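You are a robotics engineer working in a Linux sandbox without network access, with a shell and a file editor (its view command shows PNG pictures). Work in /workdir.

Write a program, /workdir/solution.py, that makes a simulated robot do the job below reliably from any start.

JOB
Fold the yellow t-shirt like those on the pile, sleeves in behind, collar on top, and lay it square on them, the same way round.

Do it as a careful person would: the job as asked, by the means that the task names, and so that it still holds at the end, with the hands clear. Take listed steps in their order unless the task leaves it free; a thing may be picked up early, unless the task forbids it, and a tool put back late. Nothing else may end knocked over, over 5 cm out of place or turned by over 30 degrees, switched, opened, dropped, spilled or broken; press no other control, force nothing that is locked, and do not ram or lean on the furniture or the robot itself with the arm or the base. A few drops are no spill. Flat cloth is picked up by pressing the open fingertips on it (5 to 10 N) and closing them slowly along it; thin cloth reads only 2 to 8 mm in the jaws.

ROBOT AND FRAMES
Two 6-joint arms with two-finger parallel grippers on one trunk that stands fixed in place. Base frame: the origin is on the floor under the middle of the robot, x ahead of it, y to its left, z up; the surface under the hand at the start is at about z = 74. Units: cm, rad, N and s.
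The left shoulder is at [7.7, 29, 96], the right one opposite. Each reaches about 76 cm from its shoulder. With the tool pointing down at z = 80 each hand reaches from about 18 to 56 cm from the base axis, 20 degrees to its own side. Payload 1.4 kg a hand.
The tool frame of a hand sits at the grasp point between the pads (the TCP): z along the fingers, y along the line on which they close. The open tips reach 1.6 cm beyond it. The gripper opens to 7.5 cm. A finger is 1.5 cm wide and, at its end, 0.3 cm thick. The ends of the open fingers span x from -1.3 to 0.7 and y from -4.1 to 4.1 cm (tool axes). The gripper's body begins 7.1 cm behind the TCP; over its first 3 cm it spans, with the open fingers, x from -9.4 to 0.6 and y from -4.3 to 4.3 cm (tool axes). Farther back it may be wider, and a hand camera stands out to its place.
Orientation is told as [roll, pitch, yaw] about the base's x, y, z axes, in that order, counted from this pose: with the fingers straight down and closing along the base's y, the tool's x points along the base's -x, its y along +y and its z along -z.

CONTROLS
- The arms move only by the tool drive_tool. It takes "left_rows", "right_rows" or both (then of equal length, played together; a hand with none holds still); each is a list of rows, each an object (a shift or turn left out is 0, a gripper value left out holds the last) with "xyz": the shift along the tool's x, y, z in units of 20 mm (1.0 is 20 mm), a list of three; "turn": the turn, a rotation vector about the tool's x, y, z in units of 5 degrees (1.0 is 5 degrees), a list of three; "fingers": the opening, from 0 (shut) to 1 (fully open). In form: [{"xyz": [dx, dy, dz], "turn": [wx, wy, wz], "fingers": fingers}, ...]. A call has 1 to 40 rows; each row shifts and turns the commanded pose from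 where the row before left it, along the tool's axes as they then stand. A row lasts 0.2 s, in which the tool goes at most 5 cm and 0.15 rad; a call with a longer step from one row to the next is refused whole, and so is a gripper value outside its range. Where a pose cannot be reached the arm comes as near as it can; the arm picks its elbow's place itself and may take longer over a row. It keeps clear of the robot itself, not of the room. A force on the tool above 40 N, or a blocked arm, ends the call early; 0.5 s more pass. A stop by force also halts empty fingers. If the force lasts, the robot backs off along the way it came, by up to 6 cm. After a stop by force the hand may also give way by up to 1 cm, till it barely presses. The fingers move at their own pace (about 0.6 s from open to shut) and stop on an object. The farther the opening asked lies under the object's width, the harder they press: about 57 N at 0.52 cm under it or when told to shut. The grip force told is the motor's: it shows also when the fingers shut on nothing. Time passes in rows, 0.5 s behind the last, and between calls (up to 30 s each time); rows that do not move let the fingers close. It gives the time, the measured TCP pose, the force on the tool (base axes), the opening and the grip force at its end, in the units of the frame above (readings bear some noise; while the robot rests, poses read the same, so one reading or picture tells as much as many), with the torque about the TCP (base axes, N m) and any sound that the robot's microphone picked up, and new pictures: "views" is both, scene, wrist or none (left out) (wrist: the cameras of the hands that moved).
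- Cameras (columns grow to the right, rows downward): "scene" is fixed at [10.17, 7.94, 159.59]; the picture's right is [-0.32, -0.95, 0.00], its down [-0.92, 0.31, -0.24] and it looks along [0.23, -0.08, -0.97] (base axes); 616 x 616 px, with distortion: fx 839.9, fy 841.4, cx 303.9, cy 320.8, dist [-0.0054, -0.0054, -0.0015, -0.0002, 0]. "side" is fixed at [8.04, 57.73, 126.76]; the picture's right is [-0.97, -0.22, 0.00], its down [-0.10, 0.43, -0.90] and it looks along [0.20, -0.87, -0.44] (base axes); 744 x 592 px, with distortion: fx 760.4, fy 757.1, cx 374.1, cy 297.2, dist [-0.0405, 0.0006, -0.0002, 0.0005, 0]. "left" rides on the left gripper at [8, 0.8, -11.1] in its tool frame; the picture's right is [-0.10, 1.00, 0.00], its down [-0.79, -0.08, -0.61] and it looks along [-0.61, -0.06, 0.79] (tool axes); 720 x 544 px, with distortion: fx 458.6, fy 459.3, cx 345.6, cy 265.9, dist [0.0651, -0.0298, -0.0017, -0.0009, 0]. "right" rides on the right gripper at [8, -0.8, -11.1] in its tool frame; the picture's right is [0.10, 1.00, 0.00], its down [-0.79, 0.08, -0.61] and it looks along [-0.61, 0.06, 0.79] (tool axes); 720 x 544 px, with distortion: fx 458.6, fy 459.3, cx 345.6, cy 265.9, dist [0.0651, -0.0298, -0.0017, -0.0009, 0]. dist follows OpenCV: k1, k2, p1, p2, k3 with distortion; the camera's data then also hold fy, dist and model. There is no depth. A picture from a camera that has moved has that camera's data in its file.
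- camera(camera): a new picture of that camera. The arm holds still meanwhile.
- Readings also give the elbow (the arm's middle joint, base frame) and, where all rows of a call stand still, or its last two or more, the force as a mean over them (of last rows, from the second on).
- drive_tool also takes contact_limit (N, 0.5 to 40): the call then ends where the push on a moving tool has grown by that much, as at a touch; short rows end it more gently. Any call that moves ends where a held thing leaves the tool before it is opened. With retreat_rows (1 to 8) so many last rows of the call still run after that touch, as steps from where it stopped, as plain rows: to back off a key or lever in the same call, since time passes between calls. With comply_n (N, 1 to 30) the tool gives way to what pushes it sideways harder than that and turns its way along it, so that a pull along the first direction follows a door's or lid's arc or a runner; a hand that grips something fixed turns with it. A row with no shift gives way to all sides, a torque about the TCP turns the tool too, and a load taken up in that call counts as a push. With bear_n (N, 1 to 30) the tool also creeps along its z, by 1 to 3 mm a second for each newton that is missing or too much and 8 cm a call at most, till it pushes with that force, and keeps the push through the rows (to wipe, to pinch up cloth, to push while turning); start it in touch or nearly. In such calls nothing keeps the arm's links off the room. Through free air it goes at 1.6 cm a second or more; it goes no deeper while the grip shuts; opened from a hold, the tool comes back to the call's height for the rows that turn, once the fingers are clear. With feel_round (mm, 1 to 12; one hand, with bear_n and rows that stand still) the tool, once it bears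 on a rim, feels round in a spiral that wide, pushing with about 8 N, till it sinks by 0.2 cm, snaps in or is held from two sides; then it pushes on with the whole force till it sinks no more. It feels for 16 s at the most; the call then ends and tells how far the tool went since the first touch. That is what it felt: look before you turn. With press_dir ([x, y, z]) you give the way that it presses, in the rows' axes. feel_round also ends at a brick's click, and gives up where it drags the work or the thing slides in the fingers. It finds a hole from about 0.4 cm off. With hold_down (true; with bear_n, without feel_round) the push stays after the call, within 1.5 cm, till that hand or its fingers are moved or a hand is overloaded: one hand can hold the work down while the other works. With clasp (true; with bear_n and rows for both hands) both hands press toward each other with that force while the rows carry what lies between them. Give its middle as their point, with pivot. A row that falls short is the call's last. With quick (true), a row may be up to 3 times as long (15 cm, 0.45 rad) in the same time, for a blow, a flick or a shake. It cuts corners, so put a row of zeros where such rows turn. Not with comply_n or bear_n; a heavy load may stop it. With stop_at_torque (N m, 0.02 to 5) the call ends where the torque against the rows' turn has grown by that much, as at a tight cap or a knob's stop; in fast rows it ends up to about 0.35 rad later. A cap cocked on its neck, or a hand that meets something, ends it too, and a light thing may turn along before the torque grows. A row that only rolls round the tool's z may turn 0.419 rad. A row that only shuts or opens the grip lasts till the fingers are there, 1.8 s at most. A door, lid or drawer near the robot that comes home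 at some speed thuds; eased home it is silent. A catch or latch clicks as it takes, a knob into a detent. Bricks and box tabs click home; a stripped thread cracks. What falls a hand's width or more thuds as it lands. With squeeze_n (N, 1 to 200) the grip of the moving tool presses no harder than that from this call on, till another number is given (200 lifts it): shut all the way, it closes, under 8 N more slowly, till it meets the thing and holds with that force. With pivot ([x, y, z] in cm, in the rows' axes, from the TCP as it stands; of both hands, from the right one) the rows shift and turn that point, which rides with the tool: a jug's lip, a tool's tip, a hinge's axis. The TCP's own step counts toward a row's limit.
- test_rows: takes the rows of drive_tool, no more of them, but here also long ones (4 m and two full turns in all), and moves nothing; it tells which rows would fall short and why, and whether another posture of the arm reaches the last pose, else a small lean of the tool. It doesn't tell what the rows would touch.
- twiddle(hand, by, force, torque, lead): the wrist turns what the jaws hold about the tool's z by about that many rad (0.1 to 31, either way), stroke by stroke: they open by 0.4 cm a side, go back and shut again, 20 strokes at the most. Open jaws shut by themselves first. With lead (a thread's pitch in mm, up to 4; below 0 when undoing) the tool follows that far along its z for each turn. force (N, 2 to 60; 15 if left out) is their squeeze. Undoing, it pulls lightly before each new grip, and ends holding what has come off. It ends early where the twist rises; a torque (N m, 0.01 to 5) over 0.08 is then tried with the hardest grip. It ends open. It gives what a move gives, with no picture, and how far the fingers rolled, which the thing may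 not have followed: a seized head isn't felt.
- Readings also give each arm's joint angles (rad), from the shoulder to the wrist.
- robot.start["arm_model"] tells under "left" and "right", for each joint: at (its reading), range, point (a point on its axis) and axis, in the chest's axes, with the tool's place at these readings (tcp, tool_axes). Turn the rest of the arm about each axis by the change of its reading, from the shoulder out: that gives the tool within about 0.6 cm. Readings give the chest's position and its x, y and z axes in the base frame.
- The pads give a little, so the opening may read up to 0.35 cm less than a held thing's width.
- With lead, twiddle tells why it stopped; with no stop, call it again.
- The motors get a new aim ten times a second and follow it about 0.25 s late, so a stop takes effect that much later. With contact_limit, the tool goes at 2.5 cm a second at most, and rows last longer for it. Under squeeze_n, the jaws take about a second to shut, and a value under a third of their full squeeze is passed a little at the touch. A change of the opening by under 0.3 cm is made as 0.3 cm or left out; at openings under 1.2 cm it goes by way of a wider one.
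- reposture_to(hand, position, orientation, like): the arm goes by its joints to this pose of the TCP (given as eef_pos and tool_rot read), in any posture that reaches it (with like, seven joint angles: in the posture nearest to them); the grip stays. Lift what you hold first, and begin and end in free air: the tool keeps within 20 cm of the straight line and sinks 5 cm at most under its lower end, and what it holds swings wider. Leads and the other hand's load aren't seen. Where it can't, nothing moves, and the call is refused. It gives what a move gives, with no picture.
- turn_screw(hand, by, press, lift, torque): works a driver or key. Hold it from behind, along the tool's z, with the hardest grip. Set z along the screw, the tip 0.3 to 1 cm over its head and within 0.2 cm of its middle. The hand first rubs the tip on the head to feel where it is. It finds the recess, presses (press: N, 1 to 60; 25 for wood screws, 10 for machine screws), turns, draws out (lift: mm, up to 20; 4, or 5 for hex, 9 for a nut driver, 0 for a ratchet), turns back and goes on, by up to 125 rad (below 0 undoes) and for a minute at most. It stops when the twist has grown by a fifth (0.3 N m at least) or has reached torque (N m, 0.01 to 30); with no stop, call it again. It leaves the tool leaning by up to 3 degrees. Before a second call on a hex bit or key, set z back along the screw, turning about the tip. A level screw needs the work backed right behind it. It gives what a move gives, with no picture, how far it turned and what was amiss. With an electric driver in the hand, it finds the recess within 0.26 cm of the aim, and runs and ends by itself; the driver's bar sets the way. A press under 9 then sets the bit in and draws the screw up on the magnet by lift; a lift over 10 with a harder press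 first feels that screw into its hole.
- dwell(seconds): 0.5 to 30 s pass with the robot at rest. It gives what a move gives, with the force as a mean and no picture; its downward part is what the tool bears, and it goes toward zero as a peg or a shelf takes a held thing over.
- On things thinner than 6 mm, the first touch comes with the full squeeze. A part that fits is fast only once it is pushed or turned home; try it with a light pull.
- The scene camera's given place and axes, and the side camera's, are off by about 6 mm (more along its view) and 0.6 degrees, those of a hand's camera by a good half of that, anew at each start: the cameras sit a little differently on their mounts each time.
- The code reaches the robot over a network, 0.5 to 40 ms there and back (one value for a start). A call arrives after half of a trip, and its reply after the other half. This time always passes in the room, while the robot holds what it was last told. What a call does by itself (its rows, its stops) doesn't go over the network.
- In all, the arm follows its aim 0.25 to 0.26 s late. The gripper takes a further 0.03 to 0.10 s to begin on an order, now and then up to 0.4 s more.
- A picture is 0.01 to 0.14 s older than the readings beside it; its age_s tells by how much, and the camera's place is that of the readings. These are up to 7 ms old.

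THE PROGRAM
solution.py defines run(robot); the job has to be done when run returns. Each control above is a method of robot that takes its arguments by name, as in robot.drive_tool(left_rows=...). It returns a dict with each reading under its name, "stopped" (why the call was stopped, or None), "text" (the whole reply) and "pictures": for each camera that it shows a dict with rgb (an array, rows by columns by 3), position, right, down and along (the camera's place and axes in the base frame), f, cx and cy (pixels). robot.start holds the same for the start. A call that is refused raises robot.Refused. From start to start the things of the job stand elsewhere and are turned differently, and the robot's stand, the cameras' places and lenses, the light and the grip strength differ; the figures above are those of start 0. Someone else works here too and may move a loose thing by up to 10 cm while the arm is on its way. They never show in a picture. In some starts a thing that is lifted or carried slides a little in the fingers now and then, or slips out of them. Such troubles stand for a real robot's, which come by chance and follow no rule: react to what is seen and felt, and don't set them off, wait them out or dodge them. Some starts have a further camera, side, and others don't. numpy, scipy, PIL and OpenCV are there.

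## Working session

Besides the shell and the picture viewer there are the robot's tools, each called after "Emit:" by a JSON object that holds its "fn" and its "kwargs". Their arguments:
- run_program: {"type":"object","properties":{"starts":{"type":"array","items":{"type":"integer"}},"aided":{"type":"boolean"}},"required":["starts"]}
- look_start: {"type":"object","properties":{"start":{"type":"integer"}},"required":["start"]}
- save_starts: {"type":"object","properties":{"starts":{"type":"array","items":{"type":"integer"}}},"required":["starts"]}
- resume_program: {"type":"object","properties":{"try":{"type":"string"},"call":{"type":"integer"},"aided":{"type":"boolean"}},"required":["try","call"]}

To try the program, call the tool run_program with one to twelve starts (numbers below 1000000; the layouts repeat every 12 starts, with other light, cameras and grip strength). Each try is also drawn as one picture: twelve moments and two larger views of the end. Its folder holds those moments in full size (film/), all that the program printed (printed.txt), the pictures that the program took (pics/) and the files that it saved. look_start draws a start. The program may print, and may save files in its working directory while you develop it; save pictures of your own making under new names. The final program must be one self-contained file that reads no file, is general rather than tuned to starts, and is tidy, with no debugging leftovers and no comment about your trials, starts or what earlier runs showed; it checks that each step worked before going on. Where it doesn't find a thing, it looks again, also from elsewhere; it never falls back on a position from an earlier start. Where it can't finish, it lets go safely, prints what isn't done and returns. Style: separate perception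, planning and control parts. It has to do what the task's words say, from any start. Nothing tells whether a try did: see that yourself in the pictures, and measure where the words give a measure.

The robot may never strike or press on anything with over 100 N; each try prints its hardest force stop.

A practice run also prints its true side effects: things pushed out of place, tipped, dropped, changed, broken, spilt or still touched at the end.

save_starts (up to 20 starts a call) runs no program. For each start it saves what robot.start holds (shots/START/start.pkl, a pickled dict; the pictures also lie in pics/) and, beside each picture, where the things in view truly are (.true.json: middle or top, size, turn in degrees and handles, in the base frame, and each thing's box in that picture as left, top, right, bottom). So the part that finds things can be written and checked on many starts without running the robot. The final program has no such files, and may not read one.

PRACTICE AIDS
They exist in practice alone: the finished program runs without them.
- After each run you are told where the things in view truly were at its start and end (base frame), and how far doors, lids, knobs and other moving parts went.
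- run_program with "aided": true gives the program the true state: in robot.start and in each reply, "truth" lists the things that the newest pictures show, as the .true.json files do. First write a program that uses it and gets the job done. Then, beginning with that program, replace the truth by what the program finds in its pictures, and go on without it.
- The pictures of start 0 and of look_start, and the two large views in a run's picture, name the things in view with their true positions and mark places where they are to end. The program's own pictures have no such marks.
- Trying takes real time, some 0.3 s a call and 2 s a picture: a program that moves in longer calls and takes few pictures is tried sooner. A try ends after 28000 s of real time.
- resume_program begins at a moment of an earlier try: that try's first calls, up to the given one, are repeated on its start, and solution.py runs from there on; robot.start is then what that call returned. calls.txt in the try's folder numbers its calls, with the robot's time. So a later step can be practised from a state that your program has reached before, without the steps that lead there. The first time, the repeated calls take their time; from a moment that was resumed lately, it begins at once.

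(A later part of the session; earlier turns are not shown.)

```bash
cd /workdir; cat exp/common.py exp/e10.py
```

```text
def setup(robot):
    S=start_of(robot); models={h:ArmModel(S,h) for h in HANDS}; room=Room(); pl=MotionPlanner(models,room); cal=Calibration(models)
    A=Arms(robot,pl,cal); E=Eyes(A,room); Hd=Hands(A,E)
    st=resume(A)
    if st:
        room.seen=st['seen']; room.update(); return A,E,Hd,room
    for k,p in S['pictures'].items(): room.add(View(k,p))
    room.update()
    c=np.array(truth(A)['centre'][:2]); views=E.calibrate(c)
    for h in HANDS[::-1]: views.append(E.look(h,above([42,38*SIDE[h]],0),45,(0.5*SIDE[h],0,0)))
    room.seen[:]=False
    for v in views: room.add(v)
    room.update(); save_state(errors=cal.errors,seen=room.seen)
    cv2.imwrite('room.png',cv2.resize(np.dstack([(room.heights-74)*3,room.margin*10+50,room.seen[1]*255]).clip(0,255).astype(np.uint8)[::-1,::-1],None,fx=3,fy=3,interpolation=0))
    return A,E,Hd,room
def near_x(room,y):
    xs=np.arange(24,50.); return xs[np.argmax(room.clearance(np.c_[xs,xs*0+y])>3)]
def stretch(A,maxgap=50,limit=7):
    for k in range(4):
        a,b=A.told['left'][0],A.told['right'][0]; u=unit(a-b); d=(maxgap-length(a-b))/2
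        if d<0.3: break
        t=A.shift({'left':u*d,'right':-u*d},speed=0.5,contact_limit=limit)
        T=(A.force('right')-A.force('left'))@u/2; log('  tension',round(T,1))
        if not t or T>6: break
    A.shift({'left':-u*0.5,'right':u*0.5}); g=length(A.told['left'][0]-A.told['right'][0]); log('  GAP',round(g,1)); return g
def side(A):
    try: A.robot.camera(camera='side')
    except Exception: pass
def run(robot):
    import traceback
    try: main(robot)
    except Exception: log(traceback.format_exc()[-900:]); print('EXC')
def tip_pinch(top,d,inset=1.5,opening=4.0,origin=None):
    o=top.grid.outline(top.cloth); d=unit(d); p=o[(o@d).argmax()]
    P=top.grid.points()[top.cloth]; n=unit(p-P[length(P-p)<3.5].mean(0))
    return Pinch(p-3.2*n,n,4.2,0.5)
def two_lay(A,Hd,top,pin,centre,xn,height,far=None,maxgap=50):
    Hd.pinch(top,pin)
    yaw={h:yaw_and_lean(A.told[h][1])[0] for h in HANDS}; u=A.told['left'][0]-A.told['right'][0]; g=length(u); tw=wrap(np.pi/2-heading(u))
    def at(x,z,g): return {h:Goal(above([x,centre+SIDE[h]*g/2],z),yaw=yaw[h]+tw) for h in HANDS}
    def go(*w,**k): A.move({h:[q[h] for q in w] for h in HANDS},**k)
    far=far or xn+height-6
    go({h:Goal(A.told[h][0]+4*UP,yaw=yaw[h]) for h in HANDS},at(far-4,height,g-2))
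    if min(A.opening(h) for h in HANDS)<0.05: log('  MISSED')
    g=stretch(A,maxgap); side(A)
    go(at(far,height-1,g),at(xn+3,4,g),at(xn,1.2,g)); Hd.release(HANDS)

def corner(top,layout,point,inward,inset=1.5,opening=4.0,radius=5.0):
    p=layout.place(point); out=unit(layout.place(point+0.5*inward)-layout.place(point+1.5*inward))
    o=top.outline; near=length(o-p)<max(radius,length(o-p).min()+1); o=o[near]; q=o[(o@out-0.15*length(o-p)).argmax()]
    return Pinch(q-inset*out,out,inset+1.3)
HEM_IN=unit([1,-1]); CUFF_IN=unit([-0.16,-0.99])
def side_pinches(A,top,lay,s,**k):
    m=np.array([1,s]); P=[corner(top,lay,Shirt.HEM*m,HEM_IN*m,**k),corner(top,lay,Shirt.CUFF*m,CUFF_IN*m,**k)]
    opts=[dict(zip(H,P)) for H in (HANDS,HANDS[::-1])]
    return min(opts,key=lambda o:A.planner.pinch_axes(o)[1])
def yaws(A,H): return {h:yaw_and_lean(A.told[h][1])[0] for h in H}
def follow(A,lay,ways,yaw,**k):
    A.move({h:[Goal(above(lay.to_table(p[:2]),p[2]),yaw=yaw[h]) for p in np.array(w,float)] for h,w in ways.items()},**k)
def arc(p,q,rise,z0,z1,n=6):
    t=np.linspace(0,np.pi,n+1)[1:]; f=(1-np.cos(t))/2
    return np.c_[np.asarray(p)+f[:,None]*(np.asarray(q)-p),z0+(z1-z0)*f+rise*np.sin(t)]
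def steps(A,lay,ways,yaw,**k):
    for i in range(len(next(iter(ways.values())))):
        follow(A,lay,{h:w[i:i+1] for h,w in ways.items()},yaw,**k); A.view('scene'); tlog(A)
def stretch(A,maxgap,step=1.0,lag=1.5):
    while True:
        a,b=A.told['left'][0],A.told['right'][0]; u=unit(a-b); g=length(A.tip('left')-A.tip('right'))
        log('  gap',round(length(a-b),1),round(g,1))
        if length(a-b)-g>lag or length(a-b)>maxgap: return length(a-b)
        A.shift({'left':u*step,'right':-u*step})

def edge_pinch(top,lay,point,inward,bite=2.5):
    out=-unit(lay.to_table(point+inward)-lay.to_table(point)); p=lay.to_table(point)
    ts=np.arange(-5,5,0.1); d=top.grid.sample(top.depth,p+ts[:,None]*out); t=ts[np.argmax(d<0)] if (d<0).any() else 0
    return Pinch(p+(t-bite)*out,out,bite+1.3)
def assign(A,P):
    return min((dict(zip(H,P)) for H in (HANDS,HANDS[::-1])),key=lambda o:A.planner.pinch_axes(o)[1])
def first_hang(A,Hd,top,lay,yc,flap=3.4,xh=62,lean=0):
    s=max((1,-1),key=lambda s:lay.place(Shirt.CUFF*[1,s])[0])
    e=[lay.to_shirt(edge_pinch(top,lay,np.array([u,14.*s]),np.array([0,-s]),0).place)[1]*s for u in (3,16)]; log('  side at',e)
    pin=assign(A,[edge_pinch(top,lay,np.array([0,(e[0]-flap)*s]),np.array([1.,0])),edge_pinch(top,lay,np.array([34.4,(e[1]-flap)*s]),np.array([-1.,0]))]); hem,sh=pin
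    for p in pin.values(): p.lean=(lean,0)
    Hd.pinch(top,pin); yaw=yaws(A,pin); g=length(pin[hem].place-pin[sh].place); log('  g',g)
    tw=wrap(np.pi/2*SIDE[sh]-lay.turn); yaw={h:y+tw for h,y in yaw.items()}
    def go(*w,lean=None,**k): A.move({h:[Goal(above([x,yc+SIDE[h]*g/2],z),yaw=yaw[h],lean=lean) for x,z in w] for h in HANDS},**k)
    A.shift({h:4*UP for h in pin}); go((xh-8,37),(xh,37),speed=3); g=stretch(A,g+6,step=0.6,lag=0.9)-0.9
    return go,pin
def first_fold(A,Hd,top,lay,x0,yc,flap=4.2):
    go,pin=first_hang(A,Hd,top,lay,yc,flap=flap,xh=x0+36)
    go((x0+36,32),(x0+6,3.5),(x0,2.0),speed=3); Hd.release(pin)
def far_fold(A,Hd,top,lay,width=17.0):
    s=max((1,-1),key=lambda s:lay.place(Shirt.CUFF*[1,s])[0]); pin=side_pinches(A,top,lay,s,inset=2.4); Hd.pinch(top,pin); hem,cuff=pin
    L=lay.to_shirt(top.points); near=[np.percentile(s*L[abs(L[:,0]-u)<3,1],0.5) for u in (4,26)]; log('  near',near)
    yaw=yaws(A,pin); P={h:lay.to_shirt(p.place) for h,p in pin.items()}; log(P); A.view('scene'); tlog(A)
    M={h:np.array([p[0],(2*(n+width)+a)*s-p[1]]) for (h,p),a,n in zip(P.items(),(-0.5,1.0),near)}; log(M)
    ways={hem:arc(P[hem],M[hem],2.5,1,2.0),cuff:arc(P[cuff],M[cuff],8,1,3.0)}
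    A.move({h:[Goal(above(lay.to_table(p[:2]),p[2]),yaw=yaw[h],lean=np.array([0.6,0])) for p in w] for h,w in ways.items()},speed=2.5); A.view('scene'); side(A); tlog(A); Hd.release(pin)
def half_one(A,Hd,top,lay,hand):
    L=lay.to_shirt(top.points); m=L[L[:,0]<6]; lo,hi=np.percentile(m[:,1],[1,99]); m=L[abs(L[:,0]-28)<3]; v1=np.mean(np.percentile(m[:,1],[1,99])); end=np.percentile(L[abs(L[:,1]-v1)<2,0],99.5); log('  strip',lo,hi,v1,end)
    pin={hand:edge_pinch(top,lay,np.array([0,(lo+hi)/2]),np.array([1.,0]))}; Hd.pinch(top,pin)
    p=lay.to_shirt(pin[hand].place); follow(A,lay,{hand:arc(p,(end-3.5,v1),12,1,3.0,n=8)},yaws(A,pin),speed=2.5); A.view('scene'); side(A); Hd.release(pin)
def carry(A,Hd,top,d,pile,c):
    L=(top.points-top.centre)@np.array([d,left_of(d)]).T; v=np.mean(np.percentile(L[:,1],[1,99])); u0,u1=np.percentile(L[abs(L[:,1]-v)<2,0],[0.5,99.5]); log('  packet',u1-u0,np.ptp(np.percentile(L[:,1],[1,99])))
    p=Pinch(top.centre+(u1-3.3)*d+v*left_of(d),d,4.6,1.0); Hd.pinch(top,{'right':p}); n=u1-u0-3.3
    yaw=yaws(A,['right'])['right']; y2=yaw+wrap(c-heading(-d)); C=direction(c); foot=pile-(u1-u0)/2*C
    A.move({'right':[Goal(above(p.place-d*n*(1-np.cos(t)),1+n*np.sin(t)),yaw=yaw) for t in (0.4,0.8,1.2,1.57)]+[Goal(above(p.place-d*n,n+12),yaw=yaw)]},speed=2.5); A.view('scene'); side(A); tlog(A)
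    A.move({'right':[Goal(above(foot+C,n+12),yaw=y2)]},speed=2.5); A.view('scene'); side(A); tlog(A)
    A.move({'right':[Goal(above(foot+C*(1+(n-1)*np.cos(t)),7+n*np.sin(t)*(1-0.12*np.sin(2*t))),yaw=y2) for t in (1.57,1.2,0.8)]},speed=2); A.view('scene'); side(A); tlog(A)
    A.move({'right':[Goal(above(foot+C*n,8.5),yaw=y2)]},speed=2); A.view('scene'); side(A); tlog(A); log(np.degrees([y2,yaw_and_lean(A.told['right'][1])[0]]))
    Hd.release(['right'])
class Hold:
    def __init__(s,A,Hd,top,pin):
        Hd.pinch(top,pin); s.A=A; s.yaw=yaws(A,HANDS); d=pin['left'].place-pin['right'].place; s.g=length(d); s.line=heading(d); s.mid=(pin['left'].place+pin['right'].place)/2; s.h=s.line-np.pi/2
        log('  HOLD',round(s.g,1),[A.opening(h) for h in HANDS])
    def lane(s,origin,h=0.): s.mid=np.array(origin,float); s.h=h; return s
    def go(s,*w,speed=2.5):
        F=direction(s.h); tw=wrap(s.h+np.pi/2-s.line)
        s.A.move({h:[Goal(above(s.mid+q[0]*F+SIDE[h]*s.g/2*left_of(F),q[1]),yaw=s.yaw[h]+tw,lean=F*q[2] if len(q)>2 else None) for q in w] for h in HANDS},speed=speed)
        log('  lean',[np.degrees(yaw_and_lean(s.A.told[h][1])[1]) for h in HANDS])
    def stretch(s): s.g=stretch(s.A,s.g+6,step=0.6,lag=0.9)-1.2
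def snap(A): A.view('scene'); side(A); tlog(A)
def fold_pinches(A,top,lay,s,inset):
    e=[lay.to_shirt(edge_pinch(top,lay,np.array([u,9.*s]),np.array([0,-s]),0).place)[1]*s for u in (3,29)]; log('  side at',e)
    return assign(A,[edge_pinch(top,lay,np.array([0,(e[0]-inset)*s]),np.array([1.,0])),edge_pinch(top,lay,np.array([35,(e[1]-inset)*s]),np.array([-1.,0]))])
def u_lay(H,L,ex,dx=1.0,end=0.):
    """lane heading = final travel; L = hanging length to the side seam"""
    z=L-ex; r=-(L-ex)-1
    H.go((-6,12),(r+22,L+12),speed=3); H.stretch()
    H.go((r+24,L+9),(r+18,L-7),(r+6,L-7),(r,z),(r+1,z-1),(r+6+dx,z-6),(r+10+dx,z-10),(end,2.5)); snap(H.A)
def edges(top,lay):
    L=lay.to_shirt(top.points); log('  edges',[np.percentile(L[abs(L[:,0]-u)<1.5,1],[0.3,99.7]).round(1).tolist() for u in (3,11,19,28)],np.percentile(L[:,0],[0.2,99.8]))
def flick(A,hands,d,by=5.0,opening=3.5,drop=0.):
    d=np.r_[d,0]; T={}
    for h in hands:
        p,R=A.told[h]; T[h]=[(p+d*opening/2*k,R,opening/JAW*k) for k in (0.5,1,1)]+[(p+d*(opening/2+by*k)-drop*UP*min(1,2*k),R,None) for k in (0.25,0.5,0.75,1)]+[(p+d*(opening/2+by)+UP*k,R,None) for k in (2,4,6)]
    A.play(T)
def know_pile(room,x,y,c):
    class P:
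        height=6.5
        def corners(s,m): C=direction(c); return np.array([[x,y]+a*(10+m)*C+b*(9+m)*left_of(C) for a,b in((1,1),(1,-1),(-1,-1),(-1,1))])
    room.pile=P(); room.update()
def main(robot):
    A,E,Hd,room=setup(robot); R=Recogniser(); know_pile(room,31.5,-24.2,0.07)
    top=E.survey(); lay=R.layout(top); log(lay); s=1
    e=14.3; pin=assign(A,[edge_pinch(top,lay,np.array([0,e-4.4]),np.array([1.,0])),edge_pinch(top,lay,np.array([34.6,e-4.4]),np.array([-1.,0]))])
    H=Hold(A,Hd,top,pin); H.go((-2,8),(0,37),speed=3); H.stretch(); H.lane((35,16.5),-0.436)
    H.go((31,37),(33,32),(6,3.5),(0,2.0),speed=3); Hd.release(HANDS)
    top=E.survey(); lay=R.layout(top); log(lay); edges(top,lay)
    s=max((1,-1),key=lambda s:lay.place(Shirt.CUFF*[1,s])[0]); n=left_of(lay.axis)*s
    pin=assign(A,[edge_pinch(top,lay,np.array([2.,14*s]),np.array([0,-s]),2.0),edge_pinch(top,lay,np.array([23.5,20*s]),np.array([0,-s]),2.0)]); hem,cuff=pin
    Hd.pinch(top,pin); L=lay.to_shirt(top.points); near=[np.percentile(s*L[abs(L[:,0]-u)<3,1],0.5) for u in (4,26)]; log('  near',near)
    yaw=yaws(A,pin); P={h:lay.to_shirt(p.place) for h,p in pin.items()}; log(P)
    M={h:np.array([p[0],(2*(k+17.5)+a)*s-p[1]]) for (h,p),a,k in zip(P.items(),(-1.5,0.0),near)}; log(M)
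    ways={hem:arc(P[hem],M[hem],2.5,1,2.0),cuff:arc(P[cuff],M[cuff],7,1,2.5)}
    A.move({h:[Goal(above(lay.to_table(p[:2]),p[2]),yaw=yaw[h],lean=n*0.9) for p in w] for h,w in ways.items()},speed=2.5); snap(A)
    log('  lean',[np.degrees(yaw_and_lean(A.told[h][1])[1]) for h in HANDS]); flick(A,HANDS,-n,3.5)
    top=E.survey(); lay=Layout(lay.middle,lay.turn,np.array([[-np.pi/2,8.5],[np.pi/2,8.5]])).fitted(top); log(lay); edges(top,lay); side(A)
```

```bash
cd /workdir; cat src/a_geometry.py src/c1_scene.py src/c2_shirt.py
```

```text
import math
from dataclasses import dataclass

import cv2
import numpy as np
from scipy import ndimage, optimize
from scipy.spatial import cKDTree
from scipy.spatial.distance import cdist
from scipy.spatial.transform import Rotation

cv2.setNumThreads(1)

# ======================================================================================
# Geometry (base frame, cm and rad)
# ======================================================================================

HANDS = ("left", "right")
OTHER = {"left": "right", "right": "left"}
SIDE = {"left": 1.0, "right": -1.0}
UP = np.array([0.0, 0.0, 1.0])
FINGERS_DOWN = np.diag([-1.0, 1.0, -1.0])
TIP = 1.6          # the fingertips reach this far beyond the TCP
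JAW = 7.5          # widest opening
TABLE_Z = 74.0
TRAVEL = 13.0      # at this height the fingertips pass over all that lies on the table


class Trouble(Exception):
    """A step did not work; the caller looks again and tries anew."""


def unit(v):
    v = np.asarray(v, float)
    return v / np.maximum(np.linalg.norm(v, axis=-1, keepdims=True), 1e-9)


def length(v):
    return np.linalg.norm(v, axis=-1)


def wrap(angle):
    return (angle + np.pi) % (2 * np.pi) - np.pi


def heading(v):
    v = np.asarray(v)
    return np.arctan2(v[..., 1], v[..., 0])


def direction(angle):
    return np.stack([np.cos(angle), np.sin(angle)], -1)


def left_of(v):
    v = np.asarray(v)
    return np.stack([-v[..., 1], v[..., 0]], -1)


def above(xy, height):
    """Points at a height over the table."""
    xy = np.asarray(xy, float)[..., :2]
    return np.concatenate([xy, np.broadcast_to(TABLE_Z + np.asarray(height), xy.shape[:-1])[..., None]], -1)


def rotation(vector):
    vector = np.asarray(vector, float)
    return Rotation.from_rotvec(vector.reshape(-1, 3)).as_matrix().reshape(vector.shape + (3,))


def rotation_vector(matrix):
    return Rotation.from_matrix(matrix).as_rotvec()


def tool_axes(yaw, lean):
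    """Fingers down, turned by yaw, then leaned so that they point toward the level vector lean."""
    yaw, lean = np.asarray(yaw, float), np.asarray(lean, float)
    tilt = np.stack([lean[..., 1], -lean[..., 0], np.zeros(lean.shape[:-1])], -1)
    return rotation(tilt) @ rotation(yaw[..., None] * UP) @ FINGERS_DOWN


def yaw_and_lean(axes):
    """The inverse of tool_axes."""
    fingers = axes[:, 2]
    lean = unit(fingers[:2]) * math.acos(np.clip(-fingers[2], -1, 1))
    upright = rotation([-lean[1], lean[0], 0.0]) @ axes
    return math.atan2(-upright[1, 0], -upright[0, 0]), lean


class ArmModel:
    """Closed-form kinematics of one arm, and its shape as a set of balls. All methods take stacks of poses."""

    HINGES = 2, 1, 1, 1, 0, 2        # each joint turns about this axis of its link
    # link (1 upper arm, 2 forearm, 3 wrist, 6 tool), centre in that link's axes, radius
    BALLS = np.array([
        [1, 0.0, 0.0, 17.0, 4.0], [2, 0.0, 0.0, 0.0, 5.1], [2, -4.0, 0.2, 8.1, 4.2], [2, 0.2, 0.8, 15.6, 3.8],
        [3, 3.5, 0.0, -1.0, 3.5], [3, -10.5, 0.0, 8.4, 2.8], [3, -10.5, 0.2, 13.5, 2.0], [3, -11.0, -1.0, 2.5, 2.2],
        [3, -5.0, 0.0, 7.5, 2.0], [3, 0.2, 0.9, 7.5, 1.5],
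        [6, -3.5, 0.0, -11.5, 3.5], [6, -1.5, 3.0, -8.6, 2.0], [6, -1.5, -3.0, -8.6, 2.0],
        [6, -8.5, 4.0, -7.8, 2.0], [6, -8.5, -3.5, -7.8, 2.0], [6, 8.2, 0.0, -13.0, 1.7], [6, 3.0, 0.0, -14.0, 1.5],
        [6, -3.0, 3.5, -3.8, 1.8], [6, -3.0, -3.5, -3.8, 1.8], [6, 0.0, 3.0, 0.0, 1.2], [6, 0.0, -3.0, 0.0, 1.2]])
    RADII = BALLS[:, 4]
    BODY = slice(1, 17)      # from the elbow on, without the fingers
    HAND = slice(4, None)

    def __init__(self, start, hand):
        model = start["arm_model"][hand]
        chest = np.array(start["chest position"])
        point, axis, at = np.array(model["point"]) + chest, np.array(model["axis"]), model["at"]
        forearm = point[4] - point[3]
        wrist = point[5] + axis[5] * ((point[6] - point[5]) @ axis[5])
        crank = at[1] + at[3] - math.atan2(length(forearm[:2]), forearm[2])
        limits = np.delete(np.array(model["range"]), 2, 0).T - [0, 0, crank, -crank, np.pi / 2, 0]
        self.range = np.sort(limits * [-SIDE[hand], 1, 1, 1, -SIDE[hand], -SIDE[hand]], 0)
        self.base = np.r_[point[0, :2], point[1, 2]]
        self.links = np.zeros((6, 3))        # from each joint to the next, and on to the TCP
        self.links[0, 0] = length(point[1, :2] - point[0, :2])
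        self.links[1:4, 2] = length(point[3] - point[1]), length(forearm), length(wrist - point[4])
        self.links[5] = np.array(model["tool_axes"]) @ (np.array(model["tcp"]) + chest - wrist)
        self.errors = np.zeros(6)            # true joint angles less those read

    def bearing(self, point):
        return heading(np.asarray(point)[..., :2] - self.base[:2])

    def distance(self, point):
        return length(np.asarray(point)[..., :2] - self.base[:2])

    def solve(self, tip, axes):
        """Joint angles for fingertips at tip, and the reach to spare in cm."""
        upper, fore, neck = self.links[1:4, 2]
        fingers = axes[..., 2]
        wrist = tip - TIP * fingers - axes @ self.links[5]
        bearing = self.bearing(wrist)
        out = np.stack([np.cos(bearing), np.sin(bearing), 0 * bearing], -1)
        pitch = np.arctan2((fingers * out).sum(-1), fingers[..., 2]) % (2 * np.pi)
        radius = self.distance(wrist) - self.links[0, 0] - neck * np.sin(pitch)
        rise = wrist[..., 2] - self.base[2] - neck * np.cos(pitch)
        span = np.hypot(radius, rise)
        bend = np.arccos(np.clip((span ** 2 - upper ** 2 - fore ** 2) / (2 * upper * fore), -1, 1))
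        shoulder = np.arctan2(radius, rise) - np.arctan2(fore * np.sin(bend), upper + fore * np.cos(bend))
        hinge = np.cos(pitch)[..., None] * out - np.sin(pitch)[..., None] * UP
        roll = np.arctan2((axes[..., 0] * np.cross(fingers, hinge)).sum(-1), (axes[..., 0] * hinge).sum(-1))
        swing = np.arcsin(np.clip((fingers * np.cross(out, UP)).sum(-1), -1, 1))
        return np.stack([bearing, shoulder, bend, pitch - shoulder - bend, swing, roll], -1), upper + fore - span

    def frames(self, joints):
        """Origin and axes of each link, and last of the tool."""
        origin, axes, frames = self.base, np.broadcast_to(np.eye(3), joints.shape[:-1] + (3, 3)), []
        for hinge, link, angle in zip(self.HINGES, self.links, np.moveaxis(joints, -1, 0)):
            i, j, sin, cos = (hinge + 1) % 3, (hinge + 2) % 3, np.sin(angle)[..., None], np.cos(angle)[..., None]
            axes = axes.copy()
            axes[..., i], axes[..., j] = cos * axes[..., i] + sin * axes[..., j], cos * axes[..., j] - sin * axes[..., i]
            frames.append((origin, axes))
            origin = origin + axes @ link
        return frames + [(origin, axes)]

    def balls(self, joints):
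        return np.concatenate([origin[..., None, :] + self.BALLS[self.BALLS[:, 0] == i, 1:4] @ np.swapaxes(axes, -1, -2)
                               for i, (origin, axes) in enumerate(self.frames(joints))], -2)

    def joint_room(self, joints):
        return np.minimum(joints - self.range[0], self.range[1] - joints).min(-1)

    def twists(self, tip, axes):
        """For each joint, the tool's turn and the tip's shift as that joint turns by one rad (one pose)."""
        frames = self.frames(self.solve(tip, axes)[0])
        return np.array([np.r_[link[:, hinge], np.cross(link[:, hinge], tip - origin)]
                         for hinge, (origin, link) in zip(self.HINGES, frames)])


class Grid:
    """Square cells on the table; the first index runs along x, the second along y."""

    def __init__(self, low, high, step):
        self.low, self.step = np.asarray(low, float)[:2], step
        self.shape = tuple(np.round((np.asarray(high)[:2] - self.low) / step).astype(int))

    @classmethod
    def around(cls, centre, radius, step):
        return cls(np.asarray(centre)[:2] - radius, np.asarray(centre)[:2] + radius, step)

    def points(self):
        return self.place(np.moveaxis(np.indices(self.shape), 0, -1))

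    def place(self, cells):
        return self.low + self.step * np.asarray(cells)

    def cells(self, points):
        return (np.asarray(points)[..., :2] - self.low) / self.step

    def read(self, layer, points):
        cells = np.clip(np.round(self.cells(points)).astype(int), 0, np.array(self.shape) - 1)
        return layer[cells[..., 0], cells[..., 1]]

    def sample(self, layer, points):
        """Like read, but between the cells too."""
        cells = self.cells(points)
        values = ndimage.map_coordinates(layer, cells.reshape(-1, 2).T, order=1, mode="nearest", output=float)
        return values.reshape(cells.shape[:-1])

    def fill(self, polygon):
        corners = np.round(self.cells(polygon)[:, ::-1] * 16).astype(np.int32)
        return cv2.fillPoly(np.zeros(self.shape, np.uint8), [corners], 1, shift=4) > 0

    def hull(self, points):
        return self.fill(cv2.convexHull(points.astype(np.float32))[:, 0])

    def outline(self, mask):
        """The outer edge of the mask's largest part, counter-clockwise."""
        contours = cv2.findContours(mask.astype(np.uint8), cv2.RETR_EXTERNAL, cv2.CHAIN_APPROX_NONE)[0]
        return self.place(max(contours, key=cv2.contourArea)[:, 0, ::-1])

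    def depth(self, mask):
        """Distance from the mask's edge: positive inside, negative outside."""
        inside, outside = (cv2.distanceTransform(part.astype(np.uint8), cv2.DIST_L2, 5) for part in (mask, ~mask))
        return (np.clip(inside - 0.5, 0, 1e4) - np.clip(outside - 0.5, 0, 1e4)) * self.step

    def grow(self, mask, by):
        return self.depth(mask) > -by

    def area(self, mask):
        return mask.sum() * self.step ** 2


def largest_part(mask):
    labels, count = ndimage.label(mask)
    return labels == 1 + np.bincount(labels.ravel())[1:].argmax() if count else mask


# ======================================================================================
# Perception: the table and what lies on it
# ======================================================================================

class Room:
    """Where the table is bare, and how high the arms have to keep over each place."""

    GRID = Grid((-10, -90), (110, 90), 1.0)
    THINGS, WALL = 9.0, 70.0

    def __init__(self):
        self.seen = np.zeros((2,) + self.GRID.shape, bool)      # as bare table, as shirt
        self.pile = None
        self.margin = self.heights = None

    def add(self, view):
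        classes = view.from_above(self.GRID, 0.0)[0]
        steep = unit(view.position - above(self.GRID.points(), 0.0))[..., 2] > 0.4
        self.seen |= [ndimage.binary_opening(classes == kind) & steep for kind in (TABLE, YELLOW)]

    def update(self):
        points = self.GRID.points()
        free = largest_part(self.seen.any(0))
        table = self.GRID.hull(points[free & self.seen[0]])
        free = ndimage.binary_closing(free, iterations=2) & table
        home = length(np.abs(points) - [6, 30]) < 32
        things = self.GRID.grow(table, -2.0) & ~free
        heights = np.where(self.GRID.hull(points[table | home]), self.THINGS * things, self.WALL)
        if self.pile is not None:
            heights[self.GRID.fill(self.pile.corners(3.0))] = self.pile.height
            free &= ~self.GRID.fill(self.pile.corners(1.0))
        self.heights = TABLE_Z + ndimage.maximum_filter(heights, 5)
        self.margin = self.GRID.depth(free)

    def height(self, points):
        return self.GRID.read(self.heights, points)

    def clearance(self, points):
        """How far inside the bare table points lie."""
        return self.GRID.read(self.margin, points)


class TopView:
    """The shirt as seen from straight above, pieced together from views."""

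    def __init__(self, grid, height):
        self.grid, self.height = grid, height
        self.classes = np.zeros(grid.shape, np.uint8)
        self.pattern = np.zeros(grid.shape, np.float32)
        self.colours = np.zeros(grid.shape + (3,), np.uint8)  # DEV

    def add(self, view):
        """Fills in what is not yet known."""
        classes, shade = view.from_above(self.grid, self.height)
        hidden = self.grid.grow(self.grid.grow(classes <= UNKNOWN, -0.45), 0.9)
        cloth = (classes == YELLOW).astype(np.float32)
        cells = 0.8 / self.grid.step
        level = cv2.GaussianBlur(shade * cloth, (0, 0), cells) / (cv2.GaussianBlur(cloth, (0, 0), cells) + 1e-4)
        new = ~self.known & ~hidden
        self.classes[new] = classes[new]
        self.pattern[new] = (np.tanh(8 * (shade - level)) * cloth)[new]
        self.colours[new] = cv2.remap(view.rgb, view.project(above(self.grid.points(), self.height)).astype(np.float32), None, cv2.INTER_LINEAR)[new]  # DEV
        return self

    @property
    def known(self):
        return self.classes != NOTHING

    def shirt_mask(self):
        """The shirt with its print."""
        yellow = largest_part(ndimage.binary_opening(self.classes == YELLOW, iterations=2))
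        printed = ndimage.binary_propagation(self.grid.grow(yellow, 0.3) & (self.classes == BLUE), mask=self.classes == BLUE)
        if yellow.any():
            yellow |= printed & self.grid.hull(self.grid.outline(yellow))
        return ndimage.binary_fill_holes(self.grid.grow(self.grid.grow(yellow, 0.3), -0.3) | yellow)

    def blind_spots(self):
        """Places where the shirt runs on out of sight, the widest gap first."""
        cloth = self.shirt_mask()
        labels, count = ndimage.label(self.grid.grow(cloth, 0.8) & ~cloth & ~self.known)
        parts = sorted((np.argwhere(labels == label + 1) for label in range(count)), key=len, reverse=True)
        return [self.grid.place(part[length(part - part.mean(0)).argmin()])
                for part in parts if len(part) * self.grid.step ** 2 > 1.0]

    def finish(self):
        """Measures the shirt, once all views are in."""
        self.cloth = self.shirt_mask()
        if self.grid.area(self.cloth) < 60:
            raise Trouble("the shirt is not in sight")
        self.area, self.depth = self.grid.area(self.cloth), self.grid.depth(self.cloth)
        self.outline = self.grid.outline(self.cloth)
        self.edge = resample(self.outline, 130)
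        self.points = self.grid.place(np.argwhere(self.cloth))
        self.centre = self.points.mean(0)
        printed = np.argwhere((self.depth > 0.4) & (self.classes == BLUE))
        self.print_at = self.grid.place(printed.mean(0)) if len(printed) * self.grid.step ** 2 > 3 else None
        return self

    def marks(self):
        """Layers by which views are matched: the cloth's edge and the pattern on it."""
        cloth, known = (self.classes == YELLOW).astype(np.float32), self.known.astype(np.float32)
        cells = 0.8 / self.grid.step
        edge = cloth - cv2.GaussianBlur(cloth, (0, 0), cells) / (cv2.GaussianBlur(known, (0, 0), cells) + 1e-4)
        return np.dstack([edge * known, 0.3 * self.pattern])

    def offset(self, view, centre, radius, reach):
        """The shift that lays the view on this one about centre, and how well they then agree (0 to 1)."""
        step = self.grid.step
        rim, half = int(reach / step), int(radius / step)
        first = np.round(self.grid.cells(centre)).astype(int) - half
        other = TopView(Grid(self.grid.place(first), self.grid.place(first + 2 * half), step), self.height).add(view)
        pad = half + rim
        window = tuple(slice(low + pad - rim, low + pad + 2 * half + rim) for low in first)
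        layers = np.pad(np.dstack([self.marks(), self.known]), ((pad, pad), (pad, pad), (0, 0)))[window]
        marks, known, other_marks = layers[..., :2], layers[..., 2], other.marks()

        def slide(wide, narrow):
            return cv2.matchTemplate(np.ascontiguousarray(wide, np.float32), narrow.astype(np.float32), cv2.TM_CCORR)

        energy = slide((marks ** 2).sum(-1), other.known) + slide(known, (other_marks ** 2).sum(-1))
        agreement = 2 * slide(marks, other_marks) / (energy + 0.3 / step ** 2)
        shifts = (np.moveaxis(np.indices(agreement.shape), 0, -1) - rim) * step
        best = np.unravel_index((agreement - 0.1 * (length(shifts) / reach) ** 2).argmax(), agreement.shape)
        return shifts[best], float(agreement[best])


# ======================================================================================
# Perception: how the shirt lies
# ======================================================================================

def resample(polygon, count):
    closed = np.vstack([polygon, polygon[:1]])
    along = np.r_[0, np.cumsum(length(np.diff(closed, axis=0)))]
    steps = np.linspace(0, along[-1], count, endpoint=False)
    return np.stack([np.interp(steps, along, coordinate) for coordinate in closed.T], -1)


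class Shirt:
    """The flat t-shirt: u runs from the hem to the collar, v to the side."""

    HEM, ARMPIT, CUFF, SHOULDER, COLLAR = np.array([(0, 14.1), (21, 14.1), (26.5, 22.4), (33.4, 12.9), (37.7, 5.1)])
    HALF = np.array([HEM, ARMPIT, (19.6, 17.5), CUFF, SHOULDER, (36.6, 6.0), COLLAR, (36.7, 2.0)])
    OUTLINE = np.vstack([HALF, HALF[::-1] * [1, -1]])
    MIDDLE, CHEST = np.array([(19.0, 0), (27.0, 0)])
    GRID = Grid((-45, -65), (85, 65), 0.25)
    DEPTH = GRID.depth(GRID.fill(OUTLINE))
    EDGE = resample(OUTLINE, 110)


@dataclass
class Layout:
    """The shirt's pose on the table, and its folds in their order.

    A fold is a line in the shirt's frame: the heading of its normal, and its distance from the shirt's middle."""
    middle: np.ndarray
    turn: float
    folds: np.ndarray
    misfit: float = 0.0

    @property
    def axis(self):
        return direction(self.turn)

    def to_table(self, points):
        offset = np.asarray(points) - Shirt.MIDDLE
        return self.middle + offset[..., :1] * self.axis + offset[..., 1:] * left_of(self.axis)

    def to_shirt(self, points):
        return Shirt.MIDDLE + (np.asarray(points) - self.middle) @ np.array([self.axis, left_of(self.axis)]).T

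    @staticmethod
    def beyond(fold, points):
        return (points - Shirt.MIDDLE) @ direction(fold[0]) - fold[1]

    def place(self, points):
        """Where points of the shirt lie on the table."""
        for fold in self.folds:
            points = points - 2 * np.maximum(self.beyond(fold, points), 0)[..., None] * direction(fold[0])
        return self.to_table(points)

    def depth(self, points):
        """How far inside the folded shirt's outline points on the table lie."""
        def inside(local, folds):
            if not len(folds):
                return Shirt.GRID.sample(Shirt.DEPTH, local)
            beyond = self.beyond(folds[-1], local)
            mirrored = local - 2 * beyond[..., None] * direction(folds[-1][0])
            return np.minimum(np.maximum(inside(local, folds[:-1]), inside(mirrored, folds[:-1])), -beyond)
        return inside(self.to_shirt(points), self.folds)

    def fitted(self, top):
        """The nearest layout that matches the outline in a top view."""
        def layout(values):
            return Layout(values[:2], values[2], values[3:].reshape(-1, 2))

        def misses(values):
            trial = layout(values)
            return np.r_[trial.depth(top.edge), np.minimum(top.grid.sample(top.depth, trial.place(Shirt.EDGE)), 0)]

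        first = np.r_[self.middle, self.turn, np.ravel(self.folds)]
        scale = np.r_[1, 1, 0.05, np.tile([0.05, 1], len(self.folds))]
        result = optimize.least_squares(misses, first, x_scale=scale, loss="soft_l1", f_scale=0.7, max_nfev=25)
        found = layout(result.x)
        found.misfit = math.sqrt(2 * result.cost / len(top.edge))
        return found


class Recogniser:
    """Explains the shirt's outline as that of a shirt that lies flat or is folded over once."""

    PATCH = Grid((-33, -33), (33, 33), 1.0)
    TURNS = np.radians(np.arange(0, 360, 10))

    def __init__(self):
        self.folds = [np.zeros((0, 2))] + [np.array([[angle, offset]]) for offset in (1.5, 5, 8.5, 12, 15.5)
                                           for angle in np.radians(np.arange(0, 360, 15))]
        points, self.centres, shapes = self.PATCH.points().reshape(-1, 2), [], []
        for folds in self.folds:
            layout = Layout(np.zeros(2), 0.0, folds)
            self.centres.append(points[layout.depth(points) > 0].mean(0))
            shapes.append(layout.depth(points + self.centres[-1]) > 0)
        self.shapes = np.array(shapes, np.float32)

    def layout(self, top):
        points = self.PATCH.points().reshape(-1, 2)
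        frames = [np.array([direction(turn), left_of(direction(turn))]) for turn in self.TURNS]
        seen = np.array([top.grid.read(top.cloth, top.centre + points @ frame) for frame in frames], np.float32)
        common = seen @ self.shapes.T
        overlap = common / (seen.sum(1)[:, None] + self.shapes.sum(1) - common)
        picks = [np.unravel_index(index, overlap.shape) for index in (-overlap).argsort(None)[:14]]
        picks.append((overlap[:, 0].argmax(), 0))
        layouts = [Layout(top.centre - self.centres[j] @ frames[i], self.TURNS[i], self.folds[j]).fitted(top)
                   for i, j in picks]
        return min(layouts, key=lambda layout: layout.misfit + 0.1 * len(layout.folds) + self.stray_print(layout, top))

    @staticmethod
    def stray_print(layout, top):
        """A penalty where the print shows far from the chest."""
        if top.print_at is None:
            return 0.0
        return 0.1 * max(0.0, length(layout.place(Shirt.CHEST) - top.print_at) - 5)
```

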